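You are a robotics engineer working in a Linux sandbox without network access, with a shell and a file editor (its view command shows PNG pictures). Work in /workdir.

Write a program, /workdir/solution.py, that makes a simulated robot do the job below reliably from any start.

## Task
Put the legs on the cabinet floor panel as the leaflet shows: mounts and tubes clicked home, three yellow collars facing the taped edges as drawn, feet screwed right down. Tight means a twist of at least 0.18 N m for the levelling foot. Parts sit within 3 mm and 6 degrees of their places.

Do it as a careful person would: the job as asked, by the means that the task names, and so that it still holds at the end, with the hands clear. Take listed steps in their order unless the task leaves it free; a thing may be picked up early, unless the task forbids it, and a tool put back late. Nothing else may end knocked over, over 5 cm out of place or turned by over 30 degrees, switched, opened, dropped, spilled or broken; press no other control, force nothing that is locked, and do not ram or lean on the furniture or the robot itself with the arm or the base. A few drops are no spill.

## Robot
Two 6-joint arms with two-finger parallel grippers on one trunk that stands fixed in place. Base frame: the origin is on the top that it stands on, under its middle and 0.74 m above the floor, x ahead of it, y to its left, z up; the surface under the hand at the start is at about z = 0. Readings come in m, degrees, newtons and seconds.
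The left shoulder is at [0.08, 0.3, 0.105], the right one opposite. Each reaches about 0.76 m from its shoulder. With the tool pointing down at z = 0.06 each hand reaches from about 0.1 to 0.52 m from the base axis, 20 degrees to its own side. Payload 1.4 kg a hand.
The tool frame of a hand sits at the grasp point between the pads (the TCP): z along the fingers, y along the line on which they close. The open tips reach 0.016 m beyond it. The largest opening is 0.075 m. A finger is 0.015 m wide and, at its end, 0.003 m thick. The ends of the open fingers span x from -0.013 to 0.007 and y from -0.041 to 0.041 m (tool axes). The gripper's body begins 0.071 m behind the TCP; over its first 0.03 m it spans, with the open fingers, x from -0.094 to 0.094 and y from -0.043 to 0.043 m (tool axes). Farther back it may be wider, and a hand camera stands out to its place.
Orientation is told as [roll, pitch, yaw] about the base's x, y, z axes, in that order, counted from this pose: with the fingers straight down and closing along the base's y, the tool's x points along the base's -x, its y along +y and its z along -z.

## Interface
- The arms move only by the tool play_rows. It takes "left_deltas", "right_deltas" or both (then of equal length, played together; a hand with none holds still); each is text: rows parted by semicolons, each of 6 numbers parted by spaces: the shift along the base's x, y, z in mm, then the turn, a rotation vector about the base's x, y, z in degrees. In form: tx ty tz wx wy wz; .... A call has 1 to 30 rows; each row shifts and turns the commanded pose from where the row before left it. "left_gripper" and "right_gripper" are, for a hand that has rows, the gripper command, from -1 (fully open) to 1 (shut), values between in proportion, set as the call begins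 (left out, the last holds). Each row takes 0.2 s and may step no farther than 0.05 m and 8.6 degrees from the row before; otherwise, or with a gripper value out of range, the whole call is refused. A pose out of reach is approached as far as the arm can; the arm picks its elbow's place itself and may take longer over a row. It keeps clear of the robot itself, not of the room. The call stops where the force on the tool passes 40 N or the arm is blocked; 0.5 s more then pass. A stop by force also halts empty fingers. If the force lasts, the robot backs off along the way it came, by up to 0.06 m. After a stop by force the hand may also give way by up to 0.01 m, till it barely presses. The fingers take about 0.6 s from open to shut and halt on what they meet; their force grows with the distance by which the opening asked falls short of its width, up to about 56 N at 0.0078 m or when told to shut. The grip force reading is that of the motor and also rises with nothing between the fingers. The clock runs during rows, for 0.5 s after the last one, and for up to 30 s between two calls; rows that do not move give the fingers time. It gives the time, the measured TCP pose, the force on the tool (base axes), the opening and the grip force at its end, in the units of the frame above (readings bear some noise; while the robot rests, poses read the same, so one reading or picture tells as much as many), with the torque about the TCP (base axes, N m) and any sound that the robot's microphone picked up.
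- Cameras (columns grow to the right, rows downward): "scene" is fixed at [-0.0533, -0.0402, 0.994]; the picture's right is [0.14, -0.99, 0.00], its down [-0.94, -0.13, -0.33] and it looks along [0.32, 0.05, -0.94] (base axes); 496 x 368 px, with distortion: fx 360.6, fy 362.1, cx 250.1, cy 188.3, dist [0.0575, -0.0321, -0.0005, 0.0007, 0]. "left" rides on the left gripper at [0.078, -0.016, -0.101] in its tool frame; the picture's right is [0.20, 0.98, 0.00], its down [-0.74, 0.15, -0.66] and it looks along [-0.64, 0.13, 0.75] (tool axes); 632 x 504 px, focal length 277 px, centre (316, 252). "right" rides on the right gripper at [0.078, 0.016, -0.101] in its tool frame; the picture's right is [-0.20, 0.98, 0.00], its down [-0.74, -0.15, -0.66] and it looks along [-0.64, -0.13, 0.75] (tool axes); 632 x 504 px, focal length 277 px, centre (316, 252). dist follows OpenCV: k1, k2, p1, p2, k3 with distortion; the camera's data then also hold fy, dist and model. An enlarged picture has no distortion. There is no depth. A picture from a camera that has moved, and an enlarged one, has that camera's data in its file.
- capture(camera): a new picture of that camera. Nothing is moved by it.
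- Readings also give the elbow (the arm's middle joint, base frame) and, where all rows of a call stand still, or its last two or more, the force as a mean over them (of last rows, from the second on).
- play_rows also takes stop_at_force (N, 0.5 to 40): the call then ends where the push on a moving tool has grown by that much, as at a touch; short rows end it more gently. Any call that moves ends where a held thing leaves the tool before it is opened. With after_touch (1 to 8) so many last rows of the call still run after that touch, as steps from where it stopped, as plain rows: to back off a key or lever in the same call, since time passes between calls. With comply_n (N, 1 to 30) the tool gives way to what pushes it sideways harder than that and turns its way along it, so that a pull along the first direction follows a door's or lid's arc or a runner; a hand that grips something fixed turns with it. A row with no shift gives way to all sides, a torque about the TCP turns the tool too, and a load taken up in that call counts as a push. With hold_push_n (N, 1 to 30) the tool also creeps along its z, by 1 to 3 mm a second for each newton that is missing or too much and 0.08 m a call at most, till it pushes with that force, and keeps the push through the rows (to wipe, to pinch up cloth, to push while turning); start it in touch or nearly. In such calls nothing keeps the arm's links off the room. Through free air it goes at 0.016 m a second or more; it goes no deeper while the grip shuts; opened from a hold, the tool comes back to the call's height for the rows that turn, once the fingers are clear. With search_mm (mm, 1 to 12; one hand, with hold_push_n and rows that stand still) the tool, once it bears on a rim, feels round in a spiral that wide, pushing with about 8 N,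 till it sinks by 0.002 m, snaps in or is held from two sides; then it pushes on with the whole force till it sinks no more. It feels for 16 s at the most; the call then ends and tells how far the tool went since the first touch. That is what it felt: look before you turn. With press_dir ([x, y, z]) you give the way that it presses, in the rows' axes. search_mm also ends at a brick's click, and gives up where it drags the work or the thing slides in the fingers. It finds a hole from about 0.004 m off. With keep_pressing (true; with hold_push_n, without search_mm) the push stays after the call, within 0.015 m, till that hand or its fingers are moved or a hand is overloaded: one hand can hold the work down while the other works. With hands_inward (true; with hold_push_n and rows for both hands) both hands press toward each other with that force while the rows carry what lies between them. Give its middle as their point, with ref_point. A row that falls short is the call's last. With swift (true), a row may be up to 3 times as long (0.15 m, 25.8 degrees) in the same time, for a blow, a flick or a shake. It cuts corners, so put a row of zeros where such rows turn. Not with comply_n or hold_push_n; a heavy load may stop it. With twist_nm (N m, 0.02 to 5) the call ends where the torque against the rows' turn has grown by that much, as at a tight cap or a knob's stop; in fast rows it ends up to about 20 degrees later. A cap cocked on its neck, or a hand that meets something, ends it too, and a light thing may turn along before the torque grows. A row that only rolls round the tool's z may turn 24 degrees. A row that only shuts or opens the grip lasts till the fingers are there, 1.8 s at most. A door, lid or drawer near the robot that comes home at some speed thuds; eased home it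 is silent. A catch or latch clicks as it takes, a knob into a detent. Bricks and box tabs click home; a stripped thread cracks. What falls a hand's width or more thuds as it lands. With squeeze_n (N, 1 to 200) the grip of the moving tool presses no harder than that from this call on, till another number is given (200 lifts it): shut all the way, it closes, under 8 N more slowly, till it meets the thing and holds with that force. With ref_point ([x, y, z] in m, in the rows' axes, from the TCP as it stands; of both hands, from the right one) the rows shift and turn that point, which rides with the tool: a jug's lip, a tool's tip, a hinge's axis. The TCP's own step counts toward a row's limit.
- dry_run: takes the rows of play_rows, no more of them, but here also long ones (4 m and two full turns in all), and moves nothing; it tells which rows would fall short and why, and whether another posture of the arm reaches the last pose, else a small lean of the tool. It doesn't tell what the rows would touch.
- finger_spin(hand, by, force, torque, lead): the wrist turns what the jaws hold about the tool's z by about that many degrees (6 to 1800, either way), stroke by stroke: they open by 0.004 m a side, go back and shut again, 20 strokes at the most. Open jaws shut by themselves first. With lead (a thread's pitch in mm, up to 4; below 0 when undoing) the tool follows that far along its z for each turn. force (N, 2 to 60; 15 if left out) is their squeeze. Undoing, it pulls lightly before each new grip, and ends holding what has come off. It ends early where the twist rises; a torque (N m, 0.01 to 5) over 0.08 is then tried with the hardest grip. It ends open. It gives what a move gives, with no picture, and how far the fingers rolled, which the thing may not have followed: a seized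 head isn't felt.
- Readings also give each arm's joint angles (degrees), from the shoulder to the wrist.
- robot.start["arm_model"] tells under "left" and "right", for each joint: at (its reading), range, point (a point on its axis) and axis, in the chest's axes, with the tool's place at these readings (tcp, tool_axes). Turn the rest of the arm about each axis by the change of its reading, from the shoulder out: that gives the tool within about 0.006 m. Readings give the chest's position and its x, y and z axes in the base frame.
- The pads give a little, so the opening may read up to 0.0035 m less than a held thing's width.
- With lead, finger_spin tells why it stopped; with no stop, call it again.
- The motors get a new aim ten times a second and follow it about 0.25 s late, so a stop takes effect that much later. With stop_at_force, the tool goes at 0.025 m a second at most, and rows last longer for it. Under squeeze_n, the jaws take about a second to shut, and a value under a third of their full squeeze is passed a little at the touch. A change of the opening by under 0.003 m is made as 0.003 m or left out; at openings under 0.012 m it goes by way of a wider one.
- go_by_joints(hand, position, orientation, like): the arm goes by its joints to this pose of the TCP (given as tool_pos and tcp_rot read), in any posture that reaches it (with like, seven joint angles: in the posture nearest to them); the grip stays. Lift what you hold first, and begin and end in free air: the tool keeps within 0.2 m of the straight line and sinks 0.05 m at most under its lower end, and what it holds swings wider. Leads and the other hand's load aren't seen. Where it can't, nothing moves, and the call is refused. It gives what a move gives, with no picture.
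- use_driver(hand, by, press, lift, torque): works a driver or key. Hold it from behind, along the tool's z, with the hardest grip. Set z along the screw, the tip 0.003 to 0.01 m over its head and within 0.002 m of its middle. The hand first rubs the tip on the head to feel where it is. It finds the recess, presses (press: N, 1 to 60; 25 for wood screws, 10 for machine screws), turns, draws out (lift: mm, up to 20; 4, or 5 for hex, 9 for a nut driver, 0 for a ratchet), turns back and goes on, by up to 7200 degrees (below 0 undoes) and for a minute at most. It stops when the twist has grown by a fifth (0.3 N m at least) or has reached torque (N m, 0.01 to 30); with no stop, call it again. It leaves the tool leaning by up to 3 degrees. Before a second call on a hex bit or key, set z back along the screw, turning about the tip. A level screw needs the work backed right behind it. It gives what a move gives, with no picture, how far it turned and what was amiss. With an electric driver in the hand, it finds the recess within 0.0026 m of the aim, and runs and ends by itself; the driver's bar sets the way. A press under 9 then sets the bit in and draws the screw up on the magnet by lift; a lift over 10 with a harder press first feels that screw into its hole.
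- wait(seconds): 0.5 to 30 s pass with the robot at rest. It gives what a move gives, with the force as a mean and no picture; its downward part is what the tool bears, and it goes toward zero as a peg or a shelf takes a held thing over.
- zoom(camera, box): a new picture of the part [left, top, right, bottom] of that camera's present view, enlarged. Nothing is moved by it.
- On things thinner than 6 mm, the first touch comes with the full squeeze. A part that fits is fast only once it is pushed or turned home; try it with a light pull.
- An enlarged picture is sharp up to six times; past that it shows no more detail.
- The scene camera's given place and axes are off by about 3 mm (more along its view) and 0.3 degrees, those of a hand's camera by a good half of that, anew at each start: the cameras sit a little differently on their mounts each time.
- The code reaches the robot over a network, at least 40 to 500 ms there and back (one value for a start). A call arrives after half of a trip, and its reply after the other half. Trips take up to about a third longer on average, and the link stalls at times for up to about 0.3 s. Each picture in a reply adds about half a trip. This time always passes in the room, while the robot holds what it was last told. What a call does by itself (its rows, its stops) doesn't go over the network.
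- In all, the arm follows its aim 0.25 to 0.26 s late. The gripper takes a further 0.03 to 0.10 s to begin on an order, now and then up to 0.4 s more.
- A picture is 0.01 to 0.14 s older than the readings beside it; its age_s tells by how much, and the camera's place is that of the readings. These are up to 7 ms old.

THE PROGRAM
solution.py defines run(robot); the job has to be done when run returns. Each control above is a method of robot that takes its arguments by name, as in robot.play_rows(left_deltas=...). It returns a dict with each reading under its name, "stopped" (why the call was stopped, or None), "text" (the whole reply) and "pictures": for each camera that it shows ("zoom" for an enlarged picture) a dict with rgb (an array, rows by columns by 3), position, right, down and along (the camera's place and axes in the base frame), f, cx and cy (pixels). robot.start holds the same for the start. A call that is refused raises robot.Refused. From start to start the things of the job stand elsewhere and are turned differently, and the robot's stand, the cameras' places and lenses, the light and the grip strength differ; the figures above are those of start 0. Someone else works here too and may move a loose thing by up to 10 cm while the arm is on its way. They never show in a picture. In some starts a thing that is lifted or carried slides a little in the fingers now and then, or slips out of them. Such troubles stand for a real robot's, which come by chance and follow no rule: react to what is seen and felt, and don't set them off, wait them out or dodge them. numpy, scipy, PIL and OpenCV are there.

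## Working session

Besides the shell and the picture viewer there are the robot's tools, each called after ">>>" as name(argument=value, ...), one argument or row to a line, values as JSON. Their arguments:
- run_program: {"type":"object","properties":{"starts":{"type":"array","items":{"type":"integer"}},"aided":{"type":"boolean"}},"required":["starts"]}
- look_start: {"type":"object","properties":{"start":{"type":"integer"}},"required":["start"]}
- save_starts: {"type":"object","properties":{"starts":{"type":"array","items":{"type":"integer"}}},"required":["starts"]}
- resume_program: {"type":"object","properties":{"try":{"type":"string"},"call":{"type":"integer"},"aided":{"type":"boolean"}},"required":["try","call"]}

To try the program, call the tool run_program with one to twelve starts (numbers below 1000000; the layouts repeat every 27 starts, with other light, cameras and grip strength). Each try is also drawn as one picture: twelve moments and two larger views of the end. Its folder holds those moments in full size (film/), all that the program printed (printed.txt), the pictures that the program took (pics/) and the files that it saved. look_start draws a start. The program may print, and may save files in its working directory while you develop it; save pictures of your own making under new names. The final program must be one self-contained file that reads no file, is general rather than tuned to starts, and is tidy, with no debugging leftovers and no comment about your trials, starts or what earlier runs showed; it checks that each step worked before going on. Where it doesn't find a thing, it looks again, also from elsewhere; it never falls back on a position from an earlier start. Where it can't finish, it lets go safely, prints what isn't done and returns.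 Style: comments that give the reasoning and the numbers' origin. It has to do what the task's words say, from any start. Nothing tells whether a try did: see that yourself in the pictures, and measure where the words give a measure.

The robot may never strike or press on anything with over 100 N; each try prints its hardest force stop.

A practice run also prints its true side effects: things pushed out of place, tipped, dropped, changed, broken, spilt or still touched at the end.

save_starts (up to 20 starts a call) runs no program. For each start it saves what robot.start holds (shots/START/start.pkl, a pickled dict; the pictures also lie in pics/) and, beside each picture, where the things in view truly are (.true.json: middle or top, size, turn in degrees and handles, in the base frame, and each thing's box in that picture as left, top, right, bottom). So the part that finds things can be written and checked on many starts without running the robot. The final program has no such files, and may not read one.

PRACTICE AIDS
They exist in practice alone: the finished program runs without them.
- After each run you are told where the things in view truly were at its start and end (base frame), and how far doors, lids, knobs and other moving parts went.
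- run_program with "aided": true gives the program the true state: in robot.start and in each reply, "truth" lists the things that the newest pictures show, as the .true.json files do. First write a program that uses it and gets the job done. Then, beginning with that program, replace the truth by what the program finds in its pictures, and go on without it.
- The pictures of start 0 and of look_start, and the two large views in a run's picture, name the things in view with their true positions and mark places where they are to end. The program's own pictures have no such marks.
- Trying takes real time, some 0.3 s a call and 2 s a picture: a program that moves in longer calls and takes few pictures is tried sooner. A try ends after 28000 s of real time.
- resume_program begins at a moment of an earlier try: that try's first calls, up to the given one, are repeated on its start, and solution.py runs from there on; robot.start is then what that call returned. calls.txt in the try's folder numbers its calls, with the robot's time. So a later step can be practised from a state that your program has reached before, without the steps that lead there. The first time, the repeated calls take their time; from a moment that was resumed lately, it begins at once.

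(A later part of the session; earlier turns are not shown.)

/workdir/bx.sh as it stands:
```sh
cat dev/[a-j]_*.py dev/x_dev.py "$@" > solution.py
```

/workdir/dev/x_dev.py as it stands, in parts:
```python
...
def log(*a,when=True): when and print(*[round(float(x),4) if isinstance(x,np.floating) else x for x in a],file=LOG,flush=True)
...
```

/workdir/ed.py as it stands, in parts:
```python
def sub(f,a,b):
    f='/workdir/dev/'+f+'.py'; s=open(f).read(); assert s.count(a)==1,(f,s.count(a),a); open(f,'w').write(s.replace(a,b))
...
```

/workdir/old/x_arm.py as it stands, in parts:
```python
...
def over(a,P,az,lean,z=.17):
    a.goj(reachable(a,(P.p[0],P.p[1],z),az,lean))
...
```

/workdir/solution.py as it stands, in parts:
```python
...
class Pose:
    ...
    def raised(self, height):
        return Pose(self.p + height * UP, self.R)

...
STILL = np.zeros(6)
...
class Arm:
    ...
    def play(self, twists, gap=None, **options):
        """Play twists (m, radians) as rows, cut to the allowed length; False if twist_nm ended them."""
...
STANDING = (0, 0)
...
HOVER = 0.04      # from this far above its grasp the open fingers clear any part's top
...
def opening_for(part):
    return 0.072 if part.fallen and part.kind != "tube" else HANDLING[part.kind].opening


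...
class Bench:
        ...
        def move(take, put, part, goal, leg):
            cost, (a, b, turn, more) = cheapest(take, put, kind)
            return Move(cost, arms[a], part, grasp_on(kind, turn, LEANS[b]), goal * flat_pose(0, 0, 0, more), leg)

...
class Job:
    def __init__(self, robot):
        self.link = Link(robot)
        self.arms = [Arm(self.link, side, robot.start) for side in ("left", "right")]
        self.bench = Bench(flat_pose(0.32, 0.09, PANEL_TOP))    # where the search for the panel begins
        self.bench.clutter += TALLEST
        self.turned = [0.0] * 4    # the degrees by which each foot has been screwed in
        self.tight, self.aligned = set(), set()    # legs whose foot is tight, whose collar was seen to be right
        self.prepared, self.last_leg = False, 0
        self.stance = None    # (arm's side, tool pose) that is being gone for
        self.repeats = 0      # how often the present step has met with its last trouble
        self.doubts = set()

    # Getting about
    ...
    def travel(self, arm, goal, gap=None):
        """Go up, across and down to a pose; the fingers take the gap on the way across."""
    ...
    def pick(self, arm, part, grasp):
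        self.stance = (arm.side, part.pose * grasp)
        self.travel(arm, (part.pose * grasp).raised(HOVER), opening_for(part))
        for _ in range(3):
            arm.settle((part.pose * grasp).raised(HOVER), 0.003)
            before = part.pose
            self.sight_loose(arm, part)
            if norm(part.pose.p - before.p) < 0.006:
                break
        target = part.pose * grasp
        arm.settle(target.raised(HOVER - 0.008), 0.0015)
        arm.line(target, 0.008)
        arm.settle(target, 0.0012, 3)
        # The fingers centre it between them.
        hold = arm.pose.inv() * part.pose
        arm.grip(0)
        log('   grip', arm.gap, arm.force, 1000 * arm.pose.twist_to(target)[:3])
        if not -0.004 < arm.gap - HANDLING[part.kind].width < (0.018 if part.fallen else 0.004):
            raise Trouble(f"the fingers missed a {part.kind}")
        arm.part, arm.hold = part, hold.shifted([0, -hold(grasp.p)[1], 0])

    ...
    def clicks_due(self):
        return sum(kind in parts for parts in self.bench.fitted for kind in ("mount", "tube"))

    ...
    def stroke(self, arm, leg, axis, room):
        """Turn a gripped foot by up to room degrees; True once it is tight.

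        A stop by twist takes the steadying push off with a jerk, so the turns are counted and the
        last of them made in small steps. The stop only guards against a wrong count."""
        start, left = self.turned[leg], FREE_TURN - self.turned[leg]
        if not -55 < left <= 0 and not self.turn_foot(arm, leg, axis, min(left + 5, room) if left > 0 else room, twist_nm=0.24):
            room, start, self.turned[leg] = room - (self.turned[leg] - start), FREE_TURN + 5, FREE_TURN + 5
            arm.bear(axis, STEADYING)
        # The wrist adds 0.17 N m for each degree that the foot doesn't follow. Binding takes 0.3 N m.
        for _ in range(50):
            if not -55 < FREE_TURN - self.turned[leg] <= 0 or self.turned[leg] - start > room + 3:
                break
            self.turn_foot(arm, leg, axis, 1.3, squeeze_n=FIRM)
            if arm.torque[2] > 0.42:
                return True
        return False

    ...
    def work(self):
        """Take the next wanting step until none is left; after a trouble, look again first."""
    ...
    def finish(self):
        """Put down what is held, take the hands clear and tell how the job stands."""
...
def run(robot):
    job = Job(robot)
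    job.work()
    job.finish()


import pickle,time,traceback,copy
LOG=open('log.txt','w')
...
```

```bash
cd /workdir && cat dev/g_survey.py
```

```text
# The table is mapped in cells of 4 mm, over all that the hands can reach.
CELL = 0.004
MAP_X, MAP_Y = np.arange(-0.1, 0.8, CELL), np.arange(-0.6, 0.7, CELL)
# The black kinds' radii (mm) at these heights (m) when they stand on the table.
LEVELS = (0.008, 0.02, 0.032, 0.05, 0.07, 0.095)
PROFILES = {"mount": (26, 22, 22, 0, 0, 0), "foot": (13, 13, 26, 0, 0, 0), "tube": (18,) * 6}
# The arms' base plates and the scene camera's pole.
ROBOT_STANDS = [prism(rectangle(24, 96, y - 100, y + 100), 0, 20) for y in (300, -300)] + [prism(circle(45), 0, 20)]


# A part's lie is its tilt and, before that, its spin about its axis (degrees). These are the lies
# in which the shapes rest, each with the tilt from which the part, let go, comes nearer to standing.
STANDING = (0, 0)
FALLEN = {"mount": {(106, 0): 35, (180, 0): 110}, "tube": {(87, 0): 0}, "foot": {(61, 0): 0, (180, 0): 100},
          "collar": {(90, 180): 25, (90, 86): 25, (90, -86): 25, (191, 180): 112}}


@functools.lru_cache
def tipped(kind, tilt, spin):
    """A part's pose when it rests on the origin, tipped toward x."""
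    turn = rot([0, np.radians(tilt), 0]) @ about_z(spin)
    return Pose(-np.r_[turn[:2, 2] * HEIGHTS[kind] / 2, (np.vstack(SHAPES[kind]) @ turn[2]).min()], turn)


class Part:
    lie = STANDING

    def __init__(self, kind, pose, lie=STANDING):
        self.kind, self.pose, self.lie = kind, pose, lie

    @property
    def fallen(self):
        return self.lie != STANDING

    def pieces(self):
        return [(COLOURS[self.kind], SHAPES[self.kind])]

    def solids(self):
        return [self.pose(solid) for solid in SHAPES[self.kind]]

    def middle(self):
        return self.pose([-0.009 * (self.kind == "collar"), 0, HEIGHTS[self.kind] / 2])

    def ground(self):
        """The frame that it rests on."""
        return self.pose * tipped(self.kind, *self.lie).inv()

    def covers(self, point):
        """Whether it is so near to a point on the table that no other part can rest there."""
        axis = self.pose(np.outer(np.linspace(0, HEIGHTS[self.kind], 5), UP))
        return np.linalg.norm((axis - point)[:, :2], axis=1).min() < (0.026 if self.fallen else 0.038)


def resting(kind, ground, lie=STANDING):
    return Part(kind, ground * tipped(kind, *lie), lie)


def solids_of(parts):
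    return [solid for part in parts for solid in part.solids()]


def colour_masks(view):
    """Where a picture shows the green mat, and black and yellow things.

    Ratios of colours hold in sun and shadow: in logarithms the mat's green exceeds its red and
    blue by 0.14 to 0.27 and that of grey things by under 0.08; yellow has 0.8 more red than blue,
    and even under glare 0.4 more than the mat has in that camera."""
    if not view.masks:
        red, green, blue = np.log(cv2.GaussianBlur(view.rgb.astype(np.float32), (0, 0), 1.2) + 6).transpose(2, 0, 1)
        yellow = red - blue > 0.75
        mat = (green - (red + blue) / 2 > 0.12) & ~yellow & (view.hidden == 0)
        level, tint = (np.median(green[mat]), np.median((red - blue)[mat])) if mat.any() else (4.4, 0.1)
        view.masks = {"mat": mat & (green > level - 1.6) & (red - blue < tint + 0.35), "yellow": yellow,
                      "black": (green < level - 1.6) | (~mat & ~yellow & (green < level - 0.25))}
    return view.masks


def on_level(view, image, z):
    """A picture laid on the map's cells at a height; 0 where they are out of view."""
    camera = np.array([[view.f, 0, view.centre[0]], [0, view.f, view.centre[1]], [0, 0, 1]]) @ view.pose.R.T
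    mapping = camera @ np.c_[[0, CELL, 0], [CELL, 0, 0], [MAP_X[0], MAP_Y[0], z] - view.pose.p]
    laid = cv2.warpPerspective(image.astype(np.float32), mapping, (len(MAP_Y), len(MAP_X)),
                               flags=cv2.INTER_LINEAR | cv2.WARP_INVERSE_MAP)
    depth = mapping[2, 0] * np.arange(len(MAP_Y)) + mapping[2, 1] * np.arange(len(MAP_X))[:, None] + mapping[2, 2]
    return laid * (depth > 0.04)


def mat_seen(views, z):
    """The map's cells through which, at a height, some picture shows the mat."""
    mats = [cv2.erode(colour_masks(view)["mat"].astype(np.uint8), np.ones((5, 5))) for view in views]
    return np.any([on_level(view, mat, z) > 0.9 for view, mat in zip(views, mats)], axis=0)


def table_edge(views):
    """The y at which the mat ends on the left, beyond the left arm's base plate."""
    lengths = CELL * mat_seen(views, 0.0)[(MAP_X > 0) & (MAP_X < 0.6)].sum(0)
    return min(MAP_Y[(MAP_Y > 0.4) & (lengths < 0.12)], default=MAP_Y[-1])


def footprints(solids, border):
    """The map's cells that lie under the solids or within the border (m) of them."""
    under = np.zeros((len(MAP_X), len(MAP_Y)), np.uint8)
    for solid in solids:
        cells = (solid[:, 1::-1] - [MAP_Y[0], MAP_X[0]]) / CELL
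        cv2.fillConvexPoly(under, np.round(cells[hull_of(cells)]).astype(np.int32), 1)
    return cv2.dilate(under, np.ones((2 * round(border / CELL) + 1,) * 2)) > 0


def disc_mean(grid, inner, outer):
    """The mean of a map over a ring (radii in mm) round each cell."""
    radii = 1000 * CELL * np.hypot(*np.mgrid[-12:13, -12:13])
    ring = ((radii >= inner) & (radii <= outer)).astype(np.float32)
    return cv2.filter2D(grid, -1, ring / ring.sum())


def collar_match(grid, yaw):
    """By how much a map is fuller under a collar's ring and plate than in and round them, at each cell."""
    x, y = np.tensordot(about_z(-yaw)[:2, :2], 1000 * CELL * np.mgrid[-12:13, -12:13], 1)
    radii = np.hypot(x, y)
    within = ((abs(radii - 20.5) < 2.5) & (x < 15)) | ((abs(x + 29) < 2.5) & (abs(y) < 20))
    # Seen only at a slant, the ring looks filled, so its inside counts for little.
    around = ((abs(radii - 33) < 4) & (x > -18)) + 0.4 * ((radii < 11) | ((abs(y) < 8) & (x > 0) & (radii < 29)))
    return cv2.filter2D(grid, -1, within / within.sum() - around / around.sum())


def fallen_match(grid, kind, lie, yaw):
    """By how much a map is fuller under a fallen part than round it, at each cell."""
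    solids = resting(kind, flat_pose(MAP_X[18], MAP_Y[18], 0, yaw), lie).solids()
    within, near, far = (footprints(solids, border)[:37, :37] for border in (0, 0.004, 0.016))
    return cv2.filter2D(grid, -1, within / within.sum() - (far & ~near) / (far & ~near).sum())


def likely_places(views, others, panel, fallen):
    """(score, part), best first: places where all pictures show a kind's colour within its
    shape, and some show another just round it. Fallen parts are left out unless asked for."""
    def laid(view, mask, z):
        return np.where(on_panel, on_level(view, mask, z + PANEL_TOP), on_level(view, mask, z))

    on_panel = footprints([panel(PANEL_SHAPE)], 0)
    votes = {colour: np.zeros((len(LEVELS), len(MAP_X), len(MAP_Y)), np.float32) for colour in ("black", "yellow")}
    seen = np.zeros_like(votes["black"])
    for view in views:
        masks, clear = colour_masks(view), (view.hidden | cover(view, others, 1)) == 0
        for level, z in enumerate(LEVELS):
            seen[level] += laid(view, clear, z)
            for colour in votes:
                votes[colour][level] += laid(view, masks[colour] & clear, z)
    on_table = disc_mean(np.float32(mat_seen(views, 0.0) | on_panel), 36, 48) > 0.3
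    places, possible = [], on_table & ~footprints(ROBOT_STANDS, 0.015) & (abs(MAP_X[:, None] - 0.365) < 0.335)
    for kind, colour in COLOURS.items():
        full = (votes[colour] / (seen + 0.1)) ** 2
        for lie in [STANDING, *FALLEN[kind]] if fallen else [STANDING]:
            if lie != STANDING:
                by_turn = [fallen_match(full[1], kind, lie, yaw) for yaw in range(0, 360, 15)]
            elif kind == "collar":
                by_turn = [collar_match(full[0], yaw) for yaw in range(0, 360, 15)]
            else:
                by_turn = [np.mean([(disc_mean(grid, 0, r - 3) if r else 0) * len(LEVELS) / np.count_nonzero(PROFILES[kind])
                                    - disc_mean(grid, r + 4 if r else 0, max(r + 14, 30))
                                    for grid, r in zip(full, PROFILES[kind])], axis=0)]
            score, yaws = np.max(by_turn, axis=0), 15 * np.argmax(by_turn, axis=0)
            peaks = (score == cv2.dilate(score, np.ones((7, 7)))) & (score > (0.15 if lie == STANDING else 0.3)) & possible
            places += [(score[i, j], resting(kind, flat_pose(MAP_X[i], MAP_Y[j], PANEL_TOP * on_panel[i, j], yaws[i, j]), lie))
                       for i, j in zip(*np.nonzero(peaks))]
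    return sorted(places, key=lambda place: -place[0])


def clearest(views, part, others, count):
    """The views that show most pixels of a part."""
    def pixels(view):
        if not view.inside(view.project(part.middle())) or view.depth(part.middle()) < 0.06:
            return 0.0
        shown = cover(view, part.solids())
        clear = shown & ~(view.hidden | cover(view, others))
        return clear.sum() * (clear.sum() / (shown.sum() + 1)) ** 3

    worth = np.array([pixels(view) for view in views])
    return [views[i] for i in np.argsort(-worth)[:count] if worth[i] > 60]


def fit_resting(views, part, others, spreads, turns=(0,), leaning=False):
    """Fit a part that rests within 3 spreads (mm) of its pose; returns the share and length seen."""
    def fit(spread, turn):
        frame = part.ground() * flat_pose(0, 0, 0, turn)
        pose = resting(part.kind, frame, part.lie).pose
        freedom = freedom_about(pose, frame, (spread, spread, 2.0 if leaning else 0.5), (0.1, 3.0 if leaning else 0.1, 8))
        sweep = (0, 1, 5) if part.fallen or part.kind in ("mount", "collar") else (0, 1)
        return fit_outline(views, part.pieces(), pose, freedom, others, sweep, 0.0005)

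    part.pose, share, length = best_of(itertools.starmap(fit, itertools.product(spreads, turns)), 1.0 if part.fallen else 0.8)
    return share, length


def likeliest(views, rivals, others, least):
    """Of some (score, part) for one spot, the part that agrees best with the pictures, or None."""
    best, to_beat = None, 0.62    # a fallen part's outline has to agree this well, and better than any other's
    for score, part in rivals:
        if part.fallen and to_beat > 0.96:
            break
        period = 360 if part.fallen else {"mount": 90, "collar": 360}.get(part.kind, 1)
        turns = sorted(wrap(np.arange(0, period, 180 if part.kind == "tube" else 45)), key=abs)
        spreads, floor = (4,) if part.fallen else (3,) if part.kind == "collar" else (3, 6), part.ground().p[2]
        # A fallen part may lean on something, but that freedom would also let it mimic a standing one.
        leaning = part.fallen and (best is None or best.fallen)
        share, length = fit_resting(clearest(views, part, others, 3), part, others, spreads, turns, leaning)
        log('      rival', part.kind, part.lie, 1000 * part.ground().p, round(part.ground().yaw), round(score, 2), round(share, 2), round(length, 2))
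        if length < (0.25 if part.fallen else 0.1):
            continue
        if not part.fallen and share > 0.45 and share + score > least:
            best, least, to_beat = part, share + score, share + 0.12
        elif part.fallen and share > to_beat and -0.006 < part.ground().p[2] - floor < 0.014:
            best, to_beat = part, share
    return best


def find_parts(views, wanted, panel, others, least, fallen):
    """Parts on the table or the panel, of the kinds in the list, apart from the known solids.

    least: the merit (outline and fill) asked of a standing part. Parts have 1.25 to 1.9, less
    under glare; other things up to 1."""
    found, missing, tried = [], list(wanted), []
    places = [(score, part, part.ground().p) for score, part in likely_places(views, others, panel, fallen)]
    places = [place for place in places if not place[1].fallen][:80] + [place for place in places if place[1].fallen]
    for _, part, spot in places:
        if part.kind not in missing or part in tried or any(other.covers(spot) for other in found):
            continue
        # Every kind that is likely about here is tried, so that one isn't taken for another.
        rivals = [(score, rival) for score, rival, place in places
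                  if norm((place - spot)[:2]) < 0.015 and rival not in tried and (rival.kind in missing or not rival.fallen)]
        tried += [rival for _, rival in rivals]
        best = likeliest(views, rivals, others + solids_of(found), least)
        if best and best.kind in missing:
            found.append(best)
            missing.remove(best.kind)
    for part in found:
        known = others + solids_of(other for other in found if other is not part)
        fit_resting(clearest(views, part, known, 4), part, known, (1,), leaning=part.fallen)
    return found


def lacking(wanted, parts):
    return list((collections.Counter(wanted) - collections.Counter(part.kind for part in parts)).elements())


def panel_near(view, pieces, panel, reach):
    """Fit the panel and what is on it within reach (m) and 30 degrees of a pose; returns what fit_outline does."""
    steps = np.arange(-reach, reach + 0.001, 0.006)
    twists = np.array([[x, y, 0, 0, 0, turn] for x in steps for y in steps for turn in np.radians(range(-30, 31, 3))])
    outlines = visible_outlines(view, pieces, panel, view.hidden)
    score = np.concatenate([sweep_outline(outlines, panel, some, 0.005) for some in np.array_split(twists, 20)])
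    start = panel.nudged(twists[score.argmax()])
    return fit_outline([view], pieces, start, freedom_about(start, start, (2, 2, 1), (0.15, 0.15, 1)), (), (0, 1, 5), 0.0004)


def is_gone(view, part, others):
    """Whether a picture shows bare mat in a part's place. Glare, or an arm in the way, proves nothing."""
    if view.depth(part.middle()) < 0.06 or not view.inside(view.project(part.middle())):
        return False
    place = cover(view, part.solids())
    shown = (place & ~(view.hidden | cover(view, others, 2))) > 0
    if shown.sum() < max(150, 0.4 * place.sum()):
        return False
    slack = 2 * int(0.003 * view.scale(part.middle())) + 1
    bare = cv2.erode(colour_masks(view)["mat"].astype(np.uint8), np.ones((slack, slack)))
    return bare[shown].mean() > 0.35


def loose_parts(views, wanted, panel, fitted, known, least):
    """The parts that the pictures show, given those that were known before (None at the first look)."""
    found = find_parts(views, wanted, panel, fitted, least, False)
    if known is None:
        return found
    # A part that doesn't show up again is still there unless a picture shows its place empty.
    for part in known:
        if (part.kind in lacking(wanted, found) and not any(other.covers(part.ground().p) for other in found)
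                and not any(is_gone(view, part, fitted + solids_of(found)) for view in views)):
            found.append(part)
            log('   kept', part.kind, 1000 * part.pose.p)
    # What is new in its place may have fallen there. Each find clears the view of its neighbours.
    found = [part for part in found
             if any((other.kind, other.lie) == (part.kind, part.lie) and norm(other.pose.p - part.pose.p) < 0.012 for other in known)]
    while lacking(wanted, found):
        more = find_parts(views, lacking(wanted, found), panel, fitted + solids_of(found), least, True)
        if not more:
            break
        found += more
    return found


def clutter_heights(views, known):
    """How high (m) things that aren't among the known solids may stand on each cell.

    A spot is empty if some picture shows the mat through it."""
    heights = np.full((len(MAP_X), len(MAP_Y)), np.inf, np.float32)
    for z in np.arange(0.09, -0.001, -0.015):
        heights[mat_seen(views, z)] = max(z, 0.0)
    heights[footprints(known, 0.012)] = 0
    plates = footprints(ROBOT_STANDS, 0.03)
    heights[plates] = np.minimum(heights[plates], 0.02)
    # What was never seen through (leaflets, the room beyond the mat) is taken to be the taller
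    # the wider it is: it rises about as steeply as the leaflet leans.
    inside = CELL * cv2.distanceTransform(np.isinf(heights).astype(np.uint8), cv2.DIST_L2, 5)
    heights = np.where(inside > 0, 0.09 + 2.0 * np.maximum(inside - 0.03, 0), heights).astype(np.float32)
    return cv2.dilate(cv2.morphologyEx(heights, cv2.MORPH_OPEN, np.ones((3, 3))), np.ones((5, 5)))
```

```bash
cd /workdir && cat dev/h_plan.py
```

```text
# How each kind is held and where it goes. Lengths in m, from the part's origin or the table.
#   grasp: the TCP's height on the part; the fingertips, 0.016 beyond it, then clear what is below.
#   opening: about 0.01 a side more than its width.   width: what the fingers read on it.
#   period: its symmetry (degrees).   seat: its height when home.
#   entry: how far above home it meets the rim that it goes into.
#   push: the force (N) that the arm should be good for there; catches take 17 to 28 N.
Handling = collections.namedtuple("Handling", "grasp opening width period seat entry push")
HANDLING = {
    "mount": Handling(0.035, 0.062, 0.0422, 90, 0.009, 0.009, 32),
    "tube": Handling(0.092, 0.054, 0.0343, 10, 0.022, 0.022, 32),
    "collar": Handling(0.0195, 0.062, 0.0415, 360, 0.084, 0.042, 8),
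    "foot": Handling(0.036, 0.072, 0.0525, 10, 0.1, 0.026, 16),
}
# As the leaflet draws it: the two collars at the FRONT tape face it, the far one at the END tape faces that.
COLLAR_YAWS = {0: 90.0, 2: 0.0, 3: 0.0}
LEANS, TURNS = (-42, -35, -28, -21, -14, -7, 0, 8, 15, 20, 25, 30, 35, 42, 50), range(0, 360, 10)    # of a grasp, in degrees
# A fallen part is held where it is widest, a tube near either end: the heights on its axis, and the turns on it.
RIGHTING_GRIPS = {"mount": ((0.011,), (0, 90, 180, 270)), "tube": ((0.085, 0.035), TURNS), "foot": ((0.03,), TURNS),
                  "collar": ((0.009,), (-20, -10, 0, 10, 20, 90, 160, 170, 180, 190, 200, 270))}
HOVER = 0.04      # from this far above its grasp the open fingers clear any part's top
PARKED = np.array([0.27, 0.33, 0.23])    # the idle left hand: up and aside, but not beyond the mat, where other things stand
# (x, y, radius, top) of the arms' shoulders, the camera's pole and its foot.
ROBOT_POSTS = [(0.06, 0.3, 0.035, 0.12), (0.06, -0.3, 0.035, 0.12), (0, 0, 0.025, 1.0), (0, 0, 0.048, 0.06)]

Move = collections.namedtuple("Move", "cost arm part grasp goal leg")


def filled(box):
    """Points at most 15 mm apart throughout a solid with two rings of four corners."""
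    corners = box[[0, 1, 3, 2, 4, 5, 7, 6]].reshape(2, 2, 2, 3)
    for axis in range(3):
        low, high = np.take(corners, 0, axis), np.take(corners, 1, axis)
        corners = np.linspace(low, high, int(np.linalg.norm(high - low, axis=-1).max() / 0.015) + 2, axis=axis)
    return corners.reshape(-1, 3)


def hand_points(arm, gap):
    """The fingers, the gripper's body, the wrist and the camera, in the tool's frame."""
    wrist, camera = prism(rectangle(-35, 35, -35, 35), -190, -130), prism(rectangle(-19, 19, -19, 19), -34, 4)
    return np.vstack([filled(box) for box in hand_solids(gap) + [wrist, arm.lens_place(camera)]])


def posts_of(part):
    """Upright cylinders (x, y, radius, top) that hold a part."""
    if part.fallen:
        top, tube = np.vstack(part.solids())[:, 2].max(), part.kind == "tube"
        middles = part.pose(np.outer(np.linspace(0.013, 0.091, 5), UP)) if tube else [part.middle()]
        return [(x, y, 0.022 if tube else 0.032, top) for x, y, _ in middles]
    x, y, _ = part.middle()
    base, top = part.pose.p[2], part.pose.p[2] + HEIGHTS[part.kind]
    return {"mount": [(x, y, 0.036, base + 0.013), (x, y, 0.023, top)], "tube": [(x, y, 0.021, top)],
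            "collar": [(x, y, 0.03, top)], "foot": [(x, y, 0.027, top)]}[part.kind]


def opening_for(part):
    return 0.072 if part.fallen and part.kind != "tube" else HANDLING[part.kind].opening


def shortfall(have, want, unit):
    return (max(want - have, 0.0) / unit) ** 2


class Bench:
    """What is known of the table: the panel, the parts on it and off it, and other things."""

    def __init__(self, panel):
        self.panel = panel
        self.fitted = [{} for _ in LEG_PLACES]    # for each leg, kind: its height and turn, as a pose in its seat's frame
        self.loose = []
        self.clutter = np.zeros((len(MAP_X), len(MAP_Y)))
        self.edge = 0.4       # the y at which the table ends on the left; the arm's base plate reaches so far
        self.setbacks = []    # (arm's side, tool pose, cost) of stances that didn't work
        self.worked_out = {}  # the costs of stances, kept for the present step

    def seat(self, kind, leg):
        yaw = COLLAR_YAWS[leg] if kind == "collar" else 0.0
        return self.panel * flat_pose(*LEG_PLACES[leg, :2], HANDLING[kind].seat - PANEL_TOP, yaw)

    def height(self, kind, leg):
        """How far (m) a fitted part stands above its seat."""
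        return self.fitted[leg][kind].p[2]

    def pose_of(self, kind, leg):
        return self.seat(kind, leg) * self.fitted[leg][kind]

    def open_legs(self, kind):
        return [leg for leg in (COLLAR_YAWS if kind == "collar" else range(4)) if kind not in self.fitted[leg]]

    def fitted_parts(self, but_leg=None):
        return [Part(kind, self.pose_of(kind, leg)) for leg, parts in enumerate(self.fitted) if leg != but_leg for kind in parts]

    def pieces(self):
        """The panel with all that is fitted to it, as pieces in its own frame, from the back to the front."""
        solids = {"black": [], "yellow": []}
        for leg, parts in enumerate(self.fitted):
            if not parts:
                solids["black"] += [prism(circle(1000 * HOLE_RADIUS, *1000 * hole[:2]), 0, 0) for hole in HOLES[4 * leg:4 * leg + 4]]
            for kind in parts:    # a mount's pegs are out of sight
                pose = self.panel.inv() * self.pose_of(kind, leg)
                solids[COLOURS[kind]] += [pose(solid) for solid in SHAPES[kind][:2 if kind == "mount" else None]]
        return [("white", [PANEL_FACE])] + [piece for piece in solids.items() if piece[1]]

    def posts(self, but_part=None, but_leg=None):
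        parts = [part for part in self.loose if part is not but_part] + self.fitted_parts(but_leg)
        return np.array(ROBOT_POSTS + [post for part in parts for post in posts_of(part)])

    def clearance(self, points, posts, floor_weight=1.0):
        """How far (m) the points stay from what is known, and how far above what may be there."""
        aside = np.hypot(points[:, 0, None] - posts[:, 0], points[:, 1, None] - posts[:, 1]) - posts[:, 2]
        local = self.panel.inv()(points)
        known = min(np.maximum(aside, points[:, 2, None] - posts[:, 3]).min(), floor_weight * points[:, 2].min(),
                    np.maximum(np.abs(local[:, :2]).max(1) - PANEL_SHAPE.max(), floor_weight * local[:, 2]).min())
        cells = np.clip(np.round((points[:, :2] - [MAP_X[0], MAP_Y[0]]) / CELL).astype(int), 0, np.array(self.clutter.shape) - 1)
        heights = self.clutter[cells[:, 0], cells[:, 1]]
        return known, np.where(heights > 0, points[:, 2] - heights, 1.0).min()

    def side_room(self, arm, q, points):
        """How far (m) an arm and its hand's points stay from what may stand 0.035 m beside the table."""
        tool, _, at = arm.kin.forward(q)
        return self.edge + 0.035 - max(at[2:5, 1].max() + 0.055, tool(points)[:, 1].max())

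    def stance_cost(self, arm, pose, rise, points, posts, push=0):
        """How awkward it is to push (N) with the tool at a pose and to work up to rise above it; inf if it can't be."""
        # The top is tried a little farther out, to leave room for corrections.
        top = pose.raised(rise).shifted(about_z(arm.azimuth(pose.p)) @ [0.008, 0, 0])
        if min(arm.kin.margin(arm.kin.inverse(end)) for end in (top, pose)) < -5:
            return np.inf
        # Heights over the table are known better than distances aside, and a touch there is harmless.
        known, unknown = self.clearance(pose(points), posts, floor_weight=5.0)
        if known < 0.002:
            return np.inf
        low = arm.kin.solve(pose)
        margin = min(arm.kin.margin(low), arm.kin.margin(arm.kin.solve(top)))
        own, room = (arm.own_clearance(low), self.side_room(arm, low, points)) if margin > 2 else (-1.0, -1.0)
        if min(own, room) < 0:
            return np.inf
        # The other arm stands at the mirror image of this one's stand, and the robot keeps the fingers' roots 0.11 m from it.
        other = np.linalg.norm((pose(HAND_BALLS[2:6, :3]) - arm.kin.base * [1, -1, 1])[:, :2], axis=1).min()
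        idle = norm((pose.p - PARKED * [1, -arm.outward, 1])[:2])
        return (shortfall(margin, 10, 6) + shortfall(own, 0.014, 0.005) + shortfall(other, 0.125, 0.02) + shortfall(idle, 0.17, 0.02)
                + shortfall(room, 0.03, 0.01) + shortfall(known, 0.013, 0.005) + min(shortfall(unknown, 0.005, 0.01), 8.0)
                + (shortfall(arm.strength(low, pose.p, push), push, push / 5) if push else 0.0))

    def regret(self, arm, pose):
        """What a stance costs for being like those that didn't work; from 25 on it is ruled out."""
        cost = sum(weight * np.exp(-(norm(pose.twist_to(tried)[3:]) / 0.15) ** 2)
                   for side, tried, weight in self.setbacks if side == arm.side and norm(pose.p - tried.p) < 0.015)
        return cost if cost < 25 else np.inf

    def stances(self, arms, kind, pose, rise, posts, push=0):
        """Costs of holding a part at a pose, by arm, lean and turn on the part."""
        key = (kind, pose.p.tobytes(), pose.R.tobytes(), rise, posts.tobytes(), push)
        if key not in self.worked_out:
            costs = self.worked_out[key] = np.full((len(arms), len(LEANS), len(TURNS)), np.inf)
            for a, arm in enumerate(arms):
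                points = hand_points(arm, HANDLING[kind].opening)
                for k, turn in enumerate(TURNS if norm(pose.p - arm.kin.base) < 0.68 else ()):
                    askew = abs(wrap(pose.yaw + turn - arm.azimuth(pose.p)))
                    for b, lean in enumerate(LEANS if askew < 115 else ()):
                        cost = self.stance_cost(arm, pose * grasp_on(kind, turn, lean), rise, points, posts, push)
                        costs[a, b, k] = cost + (lean / 35) ** 2 + (askew / 80) ** 2
        costs = self.worked_out[key].copy()
        if any(norm((pose.p - tried.p)[:2]) < 0.015 for _, tried, _ in self.setbacks):
            for a, b, k in np.argwhere(np.isfinite(costs)):
                costs[a, b, k] += self.regret(arms[a], pose * grasp_on(kind, TURNS[k], LEANS[b]))
        return costs

    def resting_places(self, part):
        """Where a part could be set down on the way: on the panel between the legs, or on bare mat."""
        places = [self.panel([x, y, 0]) for x in (-0.08, -0.04, 0, 0.04) for y in (-0.08, -0.04, 0, 0.04, 0.08)
                  if min(abs(x), abs(y)) < 0.02]
        places += [self.panel([x, y, -PANEL_TOP]) for x in np.arange(-0.13, 0.1, 0.06) for y in (-0.19, 0.19)]
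        places += [self.panel([-0.19, y, -PANEL_TOP]) for y in (-0.1, -0.05, 0, 0.05)]
        here = part.ground().p
        places += [here + about_z(way) @ [far, 0, 0] for far, way in ((0, 0), (0.04, 0), (0.05, -45), (0.05, 45), (0.08, -20))
                   if here[2] < (0.01 if far else 0.02)]
        ring, posts = np.c_[circle(0.038, count=12), np.full(12, 0.01)], self.posts(part)
        return [place for place in places if min(self.clearance(place + ring, posts, 5.0)) > 0.003]

    def resting_poses(self, part, lie):
        """The poses in which a part could be set down in some lie."""
        poses = [flat_pose(*place, yaw) * tipped(part.kind, *lie) for place in self.resting_places(part) for yaw in range(0, 360, 20)]
        corners, posts = np.vstack(SHAPES[part.kind])[::5], self.posts(part)
        return [pose for pose in poses if min(self.clearance(pose(corners) + 0.004 * UP, posts, 5.0)) > 0.003]

    def righting_move(self, arms, part):
        """The best move toward standing a fallen part up, or None.

        The hand tips it back about the line on which the fingers close. Where the arm can't lean
        that far, it first lays the part down in a place and direction in which it can."""
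        kind, spin, posts = part.kind, part.lie[1], self.posts(part)
        (heights, turns), points = RIGHTING_GRIPS[kind], {arm: hand_points(arm, opening_for(part)) for arm in arms}
        lying, righted = self.resting_poses(part, part.lie), self.resting_poses(part, (FALLEN[kind][part.lie], spin))
        grips = list(itertools.product(arms, heights, range(-180, 180, 9)))

        def cost(pose, grip, turn):
            arm, tool = grip[0], pose * righting_grasp(kind, turn, *grip[1:])
            askew = abs(wrap(heading(tool.R[:, 1]) - 90 - arm.azimuth(tool.p)))
            if tool.R[2, 2] > -0.3 or abs(tool.R[2, 1]) > 0.45 or askew > 115:
                return np.inf
            return (self.stance_cost(arm, tool, HOVER, points[arm], posts) + self.regret(arm, tool)
                    + (1 + tool.R[2, 2]) * 2 + (3 * tool.R[2, 1]) ** 2 + (askew / 80) ** 2)

        @functools.lru_cache(None)
        def costs(upright, grip, side):
            return np.array([cost(pose, grip, side) for pose in (righted if upright else lying)])

        # It is set down with the pads upright, so the spin that the grasp had on it goes into the goal.
        sides = [10 * round(side / 10) for side in (-spin, 180 - spin)]
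        takes = [(cost(part.pose, grip, turn), grip, turn, side) for grip in grips for turn in turns for side in sides
                 if abs(wrap(turn - side, HANDLING[kind].period)) <= 20]
        takes, best = [take for take in takes if np.isfinite(take[0])], Move(np.inf, *[None] * 5)
        for upright, goals in ((True, righted), (False, lying)):
            if best.cost < 9.0 or not (takes and righted and lying):
                break
            onward = 0.0 if upright else 2.0 + np.min([costs(False, grip, side) + costs(True, grip, side).min()
                                                       for grip in grips for side in sides
                                                       if np.isfinite(costs(True, grip, side).min())] or [np.inf], axis=0)
            for take, grip, turn, side in takes:
                total = take + costs(upright, grip, side) + onward
                if total.min() < best.cost:
                    best = Move(total.min(), grip[0], part, righting_grasp(kind, turn, *grip[1:]),
                                goals[total.argmin()] * flat_pose(0, 0, 0, side - turn), None)
        return best if best.arm else None

    def next_move(self, arms, kind):
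        """The best move toward fitting the parts of a kind, or None. Standing ones go first, which makes room."""
        fallen = (self.righting_move(arms, part) for part in self.loose if part.kind == kind and part.fallen)
        return self.fitting_move(arms, kind) or next(filter(None, fallen), None)

    def fitting_move(self, arms, kind):
        """The best move toward fitting the standing parts of a kind, or None."""
        handling = HANDLING[kind]
        parts, legs = [part for part in self.loose if part.kind == kind and not part.fallen], self.open_legs(kind)
        takes = [self.stances(arms, kind, part.pose, HOVER, self.posts(part)) for part in parts]
        puts = [self.stances(arms, kind, self.seat(kind, leg), handling.entry + 0.012, self.posts(but_leg=leg), handling.push)
                for leg in legs]

        def move(take, put, part, goal, leg):
            cost, (a, b, turn, more) = cheapest(take, put, kind)
            return Move(cost, arms[a], part, grasp_on(kind, turn, LEANS[b]), goal * flat_pose(0, 0, 0, more), leg)

        direct = {(i, j): move(takes[i], puts[j], parts[i], self.seat(kind, leg), leg)
                  for i in range(len(parts)) for j, leg in enumerate(legs)}
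        if not direct:
            return None
        # Parts are dealt to legs so that few need a second move, and the easiest goes first.
        count = min(len(parts), len(legs))
        deals = [list(zip(some, order)) for some in itertools.combinations(range(len(parts)), count)
                 for order in itertools.permutations(range(len(legs)), count)]
        deal = min(deals, key=lambda pairs: sum(min(direct[pair].cost, 9.0) for pair in pairs))
        best = min((direct[pair] for pair in deal), key=lambda found: found.cost)
        if best.cost > 5.0:    # else no two moves would be better
            for i, j in deal:
                for place in self.resting_places(parts[i]):
                    rests = self.stances(arms, kind, Pose(place), HOVER, self.posts(parts[i]))
                    for yaw in range(0, handling.period, 10):
                        rest = np.roll(rests, -yaw // 10, axis=2)
                        first = move(takes[i], rest, parts[i], flat_pose(*place, yaw), None)
                        cost = first.cost + cheapest(rest, puts[j], kind)[0] + 2.0
                        if cost < best.cost:
                            best = first._replace(cost=cost)
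                if best.cost < 8.0:
                    break
        return best if np.isfinite(best.cost) else None

    def route(self, arm, goal, points, posts, height):
        """Postures up, across and down to a pose, as near to a height (m) as keeps the arm and the points clear."""
        def column(pose, start):
            postures = [start]
            for above in np.arange(0.02, 0.3 - pose.p[2], 0.02):
                posture = arm.within_reach(pose.raised(above))
                if posture is None:
                    break
                postures.append(posture)
            return postures

        end = arm.within_reach(goal, 1.0)
        if end is None:
            return None
        up, down, best = column(arm.pose, arm.posture()), column(goal, end), (np.inf, None)
        least_room = min(self.side_room(arm, up[0], points), 0.0) - 0.005
        for level in np.r_[height:0.3:0.02, height - 0.02:0.06:-0.02]:
            rise, fall = (postures[:max(round((level - pose.p[2]) / 0.02), 0) + 1]
                          for postures, pose in ((up, arm.pose), (down, goal)))
            across = arm.between(rise[-1], fall[-1])
            # On the way the arm trails and sags by up to 0.015 m.
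            gaps = [self.clearance(arm.kin.true_pose(q)(points), posts) for q in across]
            room = min(self.side_room(arm, q, points) for q in rise + across + fall)
            risk = shortfall(room, 0.025, 0.008) + max(shortfall(known, 0.03, 0.01) + min(shortfall(unknown, 0.02, 0.02), 4)
                                                       for known, unknown in gaps)
            cost = risk + 3 * abs(level - height) + (level < height)
            if cost < best[0] and min(known for known, _ in gaps) > 0 and room > least_room:
                best = (cost, (rise[1:], across, fall[-2::-1] if len(fall) > 1 else []))
            if risk < 0.05:
                break
        return best[1]


def over_rib(kind, turn):
    """A mount has ribs on its diagonals, up to 0.012 m below its rim."""
    return kind == "mount" and abs(wrap(turn, 90)) > 10


def grasp_on(kind, turn, lean):
    """The tool's pose in the part's frame.

    The tool leans back only close to its own stand; there it keeps farther out by gripping with the tips."""
    out = 0.012 * np.sin(np.radians(-lean)) if lean < 0 and kind == "mount" else 0.0
    return tool_pose(about_z(turn) @ [out, 0, HANDLING[kind].grasp + 0.006 * over_rib(kind, turn)], turn, lean)


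@functools.lru_cache(None)
def righting_grasp(kind, turn, height, lean):
    """The tool's pose in a fallen part's frame. The tips reach only 0.006 m past the axis, to clear the table."""
    middle = -0.0067 if kind == "collar" and turn % 180 == 90 else 0.0    # between its plate and its tips
    return tool_pose((middle, 0, height), turn, lean) * Pose((0, 0, -0.01))


@functools.lru_cache
def grasp_costs(kind):
    """Costs by lean and turn of the grasp itself: a shallow one over a rib, or fingers near a collar's plate."""
    if kind != "collar":
        return np.array([[2.0 * over_rib(kind, turn) for turn in TURNS] for _ in LEANS])
    costs = np.full((len(LEANS), len(TURNS)), np.inf)
    for (b, lean), (k, turn) in itertools.product(enumerate(LEANS), enumerate(TURNS)):
        # What of the plate stands out beyond the ring must pass before, behind or under the fingers.
        x, y, z = 1000 * grasp_on(kind, turn, lean).inv()(filled(COLLAR_PLATE)).T
        cuts, fronts, backs, _ = FINGER_CUTS.T
        gap = np.max([np.interp(z, cuts, fronts) - x, x - np.interp(z, cuts, backs), z - cuts[-1]], axis=0)[abs(y) > 21].min(initial=20)
        if abs(wrap(turn, 180)) <= 30 and gap > 4:    # turned farther, a pad would meet the ring's gap
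            costs[b, k] = shortfall(gap, 9, 3)
    return costs


def cheapest(take, put, kind):
    """The least cost of one grasp at both ends, and its arm, lean, turn and the part's extra turn."""
    extras, take = range(0, 360, HANDLING[kind].period), take + grasp_costs(kind)
    costs = np.array([take + np.roll(put, -extra // 10, axis=2) for extra in extras])
    e, a, b, k = np.unravel_index(costs.argmin(), costs.shape)
    return costs.min(), (a, b, TURNS[k], extras[e])
```

```bash
cd /workdir && python3 t51.py 057 | head -60; cat t51.py; cat ed.py; grep -n "self.pick(" dev/*.py
```

```text
057_start31 free 0.07 rise 0.29 1080 0.16 0.16 0.19 0.20 0.21 0.17 0.22 0.23 0.21 0.32 0.27 0.28 0.27 0.38 0.33 0.31 0.30 0.32 0.23 0.33 0.33 0.45
057_start31 free 0.07 rise 0.32 1083 0.17 0.16 0.15 0.19 0.21 0.16 0.24 0.24 0.19 0.23 0.26 0.30 0.32 0.27 0.36 0.29 0.30 0.29 0.29 0.19 0.30 0.43
057_start31 free 0.07 rise 0.35 1082 0.17 0.16 0.20 0.15 0.25 0.26 0.36 0.24 0.29 0.28 0.27 0.32 0.26 0.29 0.31 0.32 0.30 0.33 0.17 0.33 0.33 0.50
057_start31 free 0.04 rise 0.41 1080 0.11 0.08 0.12 0.19 0.21 0.25 0.20 0.21 0.28 0.27 0.23 0.26 0.26 0.30 0.29 0.27 0.33 0.34 0.34 0.34 0.33 0.57
057_start32 free 0.06 rise 0.32 1083 0.16 0.21 0.18 0.23 0.24 0.24 0.23 0.28 0.27 0.29 0.28 0.30 0.31 0.33 0.40 0.29 0.10 0.28 0.30 0.34 0.34 0.46
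057_start32 free 0.06 rise 0.34 1082 0.16 0.20 0.22 0.20 0.20 0.20 0.24 0.26 0.25 0.24 0.34 0.30 0.30 0.34 0.28 0.35 0.21 0.28 0.32 0.32 0.41 0.48
057_start32 free 0.07 rise 0.40 1081 0.20 0.22 0.20 0.22 0.20 0.21 0.23 0.31 0.27 0.26 0.24 0.34 0.32 0.35 0.34 0.35 0.35 0.28 0.38 0.07 0.36 0.59
057_start32 free 0.06 rise 0.33 1083 0.14 0.09 0.19 0.13 0.18 0.23 0.23 0.21 0.21 0.23 0.26 0.26 0.33 0.34 0.32 0.32 0.33 0.32 0.36 0.36 0.31 0.45
057_start33 free 0.07 rise 0.33 1086 0.17 0.17 0.20 0.25 0.22 0.18 0.29 0.26 0.29 0.28 0.26 0.33 0.33 0.30 0.31 0.30 0.24 0.35 0.29 0.31 0.40 0.44
057_start33 free 0.07 rise 0.35 1083 0.09 0.15 0.17 0.16 0.23 0.19 0.21 0.29 0.22 0.22 0.31 0.39 0.29 0.31 0.30 0.32 0.36 0.35 0.20 0.30 0.30 0.45
057_start33 free 0.04 rise 0.33 1086 0.12 0.14 0.15 0.21 0.22 0.25 0.32 0.27 0.29 0.31 0.31 0.29 0.31 0.31 0.26 0.31 0.32 0.23 0.30 0.28 0.31 0.44
057_start33 free 0.07 rise 0.39 1083 0.19 0.19 0.18 0.15 0.26 0.20 0.17 0.24 0.34 0.25 0.30 0.37 0.31 0.32 0.32 0.28 0.33 0.34 0.35 0.21 0.33 0.50
057_start37 free 0.06 rise 0.28 1087 0.21 0.22 0.20 0.21 0.23 0.23 0.30 0.25 0.34 0.32 0.30 0.24 0.30 0.31 0.13 0.33 0.31 0.32 0.30 0.40 0.42 0.46
057_start37 free 0.06 rise 0.32 1086 0.18 0.20 0.19 0.21 0.24 0.23 0.22 0.22 0.26 0.28 0.28 0.30 0.36 0.33 0.30 0.15 0.30 0.36 0.33 0.34 0.33 0.44
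057_start37 free 0.05 rise 0.33 1081 0.08 0.16 0.16 0.15 0.18 0.24 0.22 0.22 0.23 0.23 0.24 0.23 0.27 0.29 0.31 0.29 0.36 0.30 0.37 0.35 0.31 0.49
057_start37 free 0.08 rise 0.33 1087 0.12 0.18 0.19 0.17 0.23 0.17 0.29 0.27 0.25 0.25 0.31 0.29 0.26 0.31 0.28 0.29 0.31 0.27 0.31 0.32 0.33 0.44
057_start38 free 0.06 rise 0.30 1083 0.13 0.16 0.20 0.19 0.22 0.19 0.22 0.25 0.25 0.24 0.30 0.34 0.28 0.28 0.26 0.29 0.33 0.35 0.19 0.30 0.38 0.43
057_start38 free 0.05 rise 0.35 1084 0.15 0.17 0.15 0.19 0.22 0.17 0.23 0.21 0.22 0.26 0.24 0.31 0.33 0.32 0.30 0.31 0.34 0.30 0.13 0.30 0.33 0.46
057_start38 free 0.03 rise 0.36 1084 0.14 0.17 0.17 0.17 0.25 0.16 0.20 0.18 0.21 0.23 0.26 0.28 0.30 0.30 0.29 0.31 0.30 0.31 0.33 0.28 0.25 0.49
057_start38 free 0.05 rise 0.29 1084 0.20 0.16 0.15 0.19 0.18 0.22 0.22 0.23 0.23 0.27 0.30 0.27 0.32 0.33 0.36 0.33 0.33 0.35 0.19 0.31 0.41 0.44
057_start40 free 0.06 rise 0.33 1082 0.17 0.14 0.20 0.24 0.20 0.23 0.28 0.25 0.23 0.26 0.25 0.26 0.33 0.33 0.24 0.31 0.35 0.35 0.33 0.23 0.39 0.48
057_start40 free 0.07 rise 0.36 1083 0.19 0.22 0.15 0.27 0.20 0.25 0.24 0.20 0.25 0.23 0.28 0.36 0.27 0.42 0.28 0.36 0.17 0.29 0.31 0.35 0.32 0.49
057_start40 free 0.08 rise 0.28 1075 0.10 0.11 0.12 0.15 0.15 0.15 0.20 0.21 0.22 0.23 0.25 0.24 0.26 0.25 0.26 0.25 0.36 0.43
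057_start40 free 0.08 rise 0.30 1081 0.15 0.14 0.21 0.14 0.19 0.22 0.29 0.23 0.23 0.26 0.23 0.28 0.35 0.36 0.32 0.31 0.36 0.31 0.33 0.42 0.31 0.44
057_start41 free 0.06 rise 0.29 1082 0.17 0.23 0.20 0.16 0.21 0.26 0.23 0.23 0.31 0.28 0.28 0.32 0.34 0.39 0.35 0.34 0.19 0.34 0.34 0.33 0.33 0.45
057_start41 free 0.07 rise 0.34 1083 0.11 0.15 0.18 0.20 0.30 0.21 0.22 0.22 0.23 0.24 0.26 0.26 0.35 0.36 0.32 0.34 0.37 0.29 0.32 0.26 0.33 0.46
057_start41 free 0.07 rise 0.30 1081 0.10 0.18 0.21 0.14 0.16 0.18 0.19 0.21 0.19 0.22 0.24 0.23 0.28 0.29 0.30 0.32 0.30 0.37 0.33 0.33 0.37 0.47
057_start41 free 0.08 rise 0.37 1082 0.10 0.16 0.13 0.17 0.16 0.23 0.21 0.21 0.33 0.24 0.25 0.26 0.27 0.29 0.28 0.29 0.35 0.37 0.35 0.34 0.40 0.49
057_start42 free 0.04 rise 0.39 1084 0.13 0.12 0.13 0.15 0.21 0.18 0.23 0.21 0.21 0.27 0.25 0.24 0.29 0.30 0.24 0.28 0.33 0.31 0.31 0.39 0.32 0.51
057_start42 free 0.04 rise 0.33 1086 0.16 0.17 0.14 0.20 0.20 0.22 0.22 0.26 0.32 0.35 0.23 0.26 0.28 0.34 0.33 0.28 0.32 0.14 0.33 0.31 0.33 0.44
057_start42 free 0.03 rise 0.40 1086 0.15 0.15 0.17 0.18 0.23 0.29 0.23 0.25 0.22 0.30 0.28 0.30 0.27 0.34 0.34 0.33 0.16 0.28 0.33 0.31 0.38 0.48
057_start42 free 0.05 rise 0.35 1083 0.10 0.15 0.11 0.13 0.17 0.19 0.23 0.25 0.27 0.23 0.27 0.30 0.31 0.28 0.34 0.32 0.35 0.32 0.29 0.35 0.37 0.46
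057_start43 free 0.06 rise 0.27 1080 0.07 0.09 0.15 0.12 0.21 0.18 0.17 0.27 0.21 0.24 0.24 0.26 0.30 0.24 0.32 0.39 0.38 0.37 0.32 0.40 0.35 0.43
057_start43 free 0.06 rise 0.30 1084 0.13 0.20 0.21 0.20 0.21 0.25 0.25 0.25 0.24 0.24 0.32 0.41 0.30 0.34 0.29 0.32 0.33 0.11 0.34 0.32 0.37 0.44
057_start43 free 0.08 rise 0.30 1082 0.15 0.16 0.17 0.20 0.19 0.23 0.21 0.29 0.25 0.27 0.26 0.32 0.31 0.35 0.30 0.35 0.40 0.16 0.33 0.32 0.42 0.44
057_start43 free 0.06 rise 0.38 1086 0.20 0.21 0.21 0.21 0.18 0.25 0.21 0.25 0.27 0.33 0.33 0.32 0.33 0.34 0.34 0.33 0.18 0.31 0.35 0.28 0.41 0.50
057_start44 free 0.06 rise 0.31 1085 0.15 0.19 0.20 0.11 0.20 0.23 0.25 0.25 0.28 0.23 0.29 0.31 0.28 0.37 0.32 0.33 0.14 0.36 0.34 0.35 0.33 0.43
057_start44 free 0.06 rise 0.27 1096 0.27 0.30 0.30 0.28 0.31 0.31 0.16 0.29 0.31 0.34 0.34 0.34 0.41 0.42 0.42 0.42 0.40 0.35 0.32 0.33 0.38 0.43
057_start44 free 0.06 rise 0.32 1084 0.11 0.21 0.24 0.23 0.19 0.27 0.24 0.27 0.29 0.28 0.39 0.30 0.31 0.30 0.32 0.35 0.29 0.18 0.24 0.30 0.31 0.45
057_start44 free 0.06 rise 0.27 1081 0.09 0.18 0.14 0.20 0.18 0.17 0.21 0.24 0.24 0.25 0.25 0.23 0.29 0.28 0.28 0.30 0.38 0.32 0.31 0.33 0.36 0.44
import re,glob,sys,numpy as np
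for r in sorted(glob.glob('runs/'+sys.argv[1]+'*')):
    seq=[]
    for l in open(r+'/log.txt'):
        m=re.match(r'\s+turn (\S+) (\d+) (\w+) \[(.*?)\] \[(.*?)\]',l)
        if m: seq.append((float(m[1]),int(m[2]),float(m[5].split()[2])))
        elif l.startswith(('@','end')) and seq:
            free=[t for a,n,t in seq if a>20]; fine=[t for a,n,t in seq if a<5]
            print(r[5:],'free %.2f'%np.median(free),'rise %.2f'%(seq[-1][2]-np.median(fine[:8] or [0])),seq[-1][1],' '.join('%.2f'%t for t in fine[-22:])); seq=[]
def sub(f,a,b):
    f='/workdir/dev/'+f+'.py'; s=open(f).read(); assert s.count(a)==1,(f,s.count(a),a); open(f,'w').write(s.replace(a,b))
def between(f,a,b,new):
    f='/workdir/dev/'+f+'.py'; s=open(f).read(); assert s.count(a)==1,(f,s.count(a),a); i=s.index(a); j=s.index(b,i+1) if b else len(s); open(f,'w').write(s[:i]+new+s[j:])
dev/i_job.py:555:        self.pick(move.arm, move.part, move.grasp)
```

```bash
cd /workdir && grep -l "crack" runs/*/log.txt runs/*/printed.txt 2>/dev/null | head; python3 - <<'E'
import re,glob
best=[]
for f in glob.glob('runs/*/log.txt'):
    for l in open(f):
        m=re.match(r'\s+turn (\S+) (\d+) (\w+) \[(.*?)\] \[(.*?)\]',l)
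        if m: best.append((float(m[5].split()[2]),f,int(m[2])))
print(sorted(best)[-15:])
E
ls runs | tail -15; ls runs/057_start44; cat runs/057_start44/calls.txt | tail -5
```

```text
[(0.59, 'runs/053_start46/log.txt', 1083), (0.59, 'runs/057_start32/log.txt', 1081), (0.6, 'runs/053_start30/log.txt', 1083), (0.61, 'runs/036_start7/log.txt', 1080), (0.64, 'runs/036_start8/log.txt', 1071), (0.64, 'runs/036_start8/log.txt', 1077), (0.65, 'runs/046_start10/log.txt', 1084), (0.66, 'runs/034_start9/log.txt', 1078), (0.66, 'runs/036_start14/log.txt', 1076), (0.67, 'runs/036_start1/log.txt', 1074), (0.67, 'runs/036_start11/log.txt', 1080), (0.68, 'runs/036_start6/log.txt', 1079), (0.71, 'runs/036_start1/log.txt', 1079), (0.72, 'runs/036_start14/log.txt', 1076), (0.74, 'runs/036_start14/log.txt', 1061)]
053_start46
056_start32
056_start40
056_start72
056_start99
057_start31
057_start32
057_start33
057_start37
057_start38
057_start40
057_start41
057_start42
057_start43
057_start44
calls.txt
film
film.png
log.txt
pics
points.pkl
printed.txt
solution.py
views.pkl
1022 1572.3 s capture
1023 1573.3 s play_rows
1024 1574.3 s play_rows
1025 1577.0 s play_rows
1026 1577.8 s play_rows
```

```bash
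cd /workdir && cat > p1.py <<'E'
from ed import *
sub('i_job','''        self.stance = (arm.side, part.pose * grasp)
        self.travel(arm, (part.pose * grasp).raised(HOVER), opening_for(part))
        for _ in range(3):
''','''        """Take a loose part that the hand hovers over."""
        for _ in range(3):
''')
sub('i_job','''        self.pick(move.arm, move.part, move.grasp)
''','''        self.stance = (move.arm.side, move.part.pose * move.grasp)
        self.travel(move.arm, self.stance[1].raised(HOVER), opening_for(move.part))
        if self.link.clicks < self.clicks_due():    # a catch let go as the hand left it, and that comes first
            return
        self.pick(move.arm, move.part, move.grasp)
''')
sub('i_job','''    job.work()
    job.finish()
''','''    try:
        job.work()
    finally:
        job.finish()
''')
sub('i_job','''            if arm.torque[2] > 0.42:
                return True
''','''            log('      again', arm.torque[2], when=arm.torque[2] > 0.42)
            # One reading may be 0.1 N m off, so a high one is taken again at rest.
            if arm.torque[2] > 0.42 and arm.play([STILL]) and arm.torque[2] > 0.38:
                log('      tight', arm.torque[2])
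                return True
''')
sub('i_job','''        self.doubts = set()
''','''        self.doubts = set()   # what couldn't be put right, to be told at the end
''')
sub('g_survey','''class Part:
    lie = STANDING

''','''class Part:
''')
E
python3 p1.py && sh bx.sh && python3 -c "import ast;ast.parse(open('solution.py').read())" && awk 'length>130' dev/[a-j]_*.py | grep -v "^ *log(\|^ *save(" | cut -c1-200 | wc -l;  awk 'length>120' dev/[a-j]_*.py | grep -v "^ *log(\|^ *save(" | wc -l
```

```text
13
51
```

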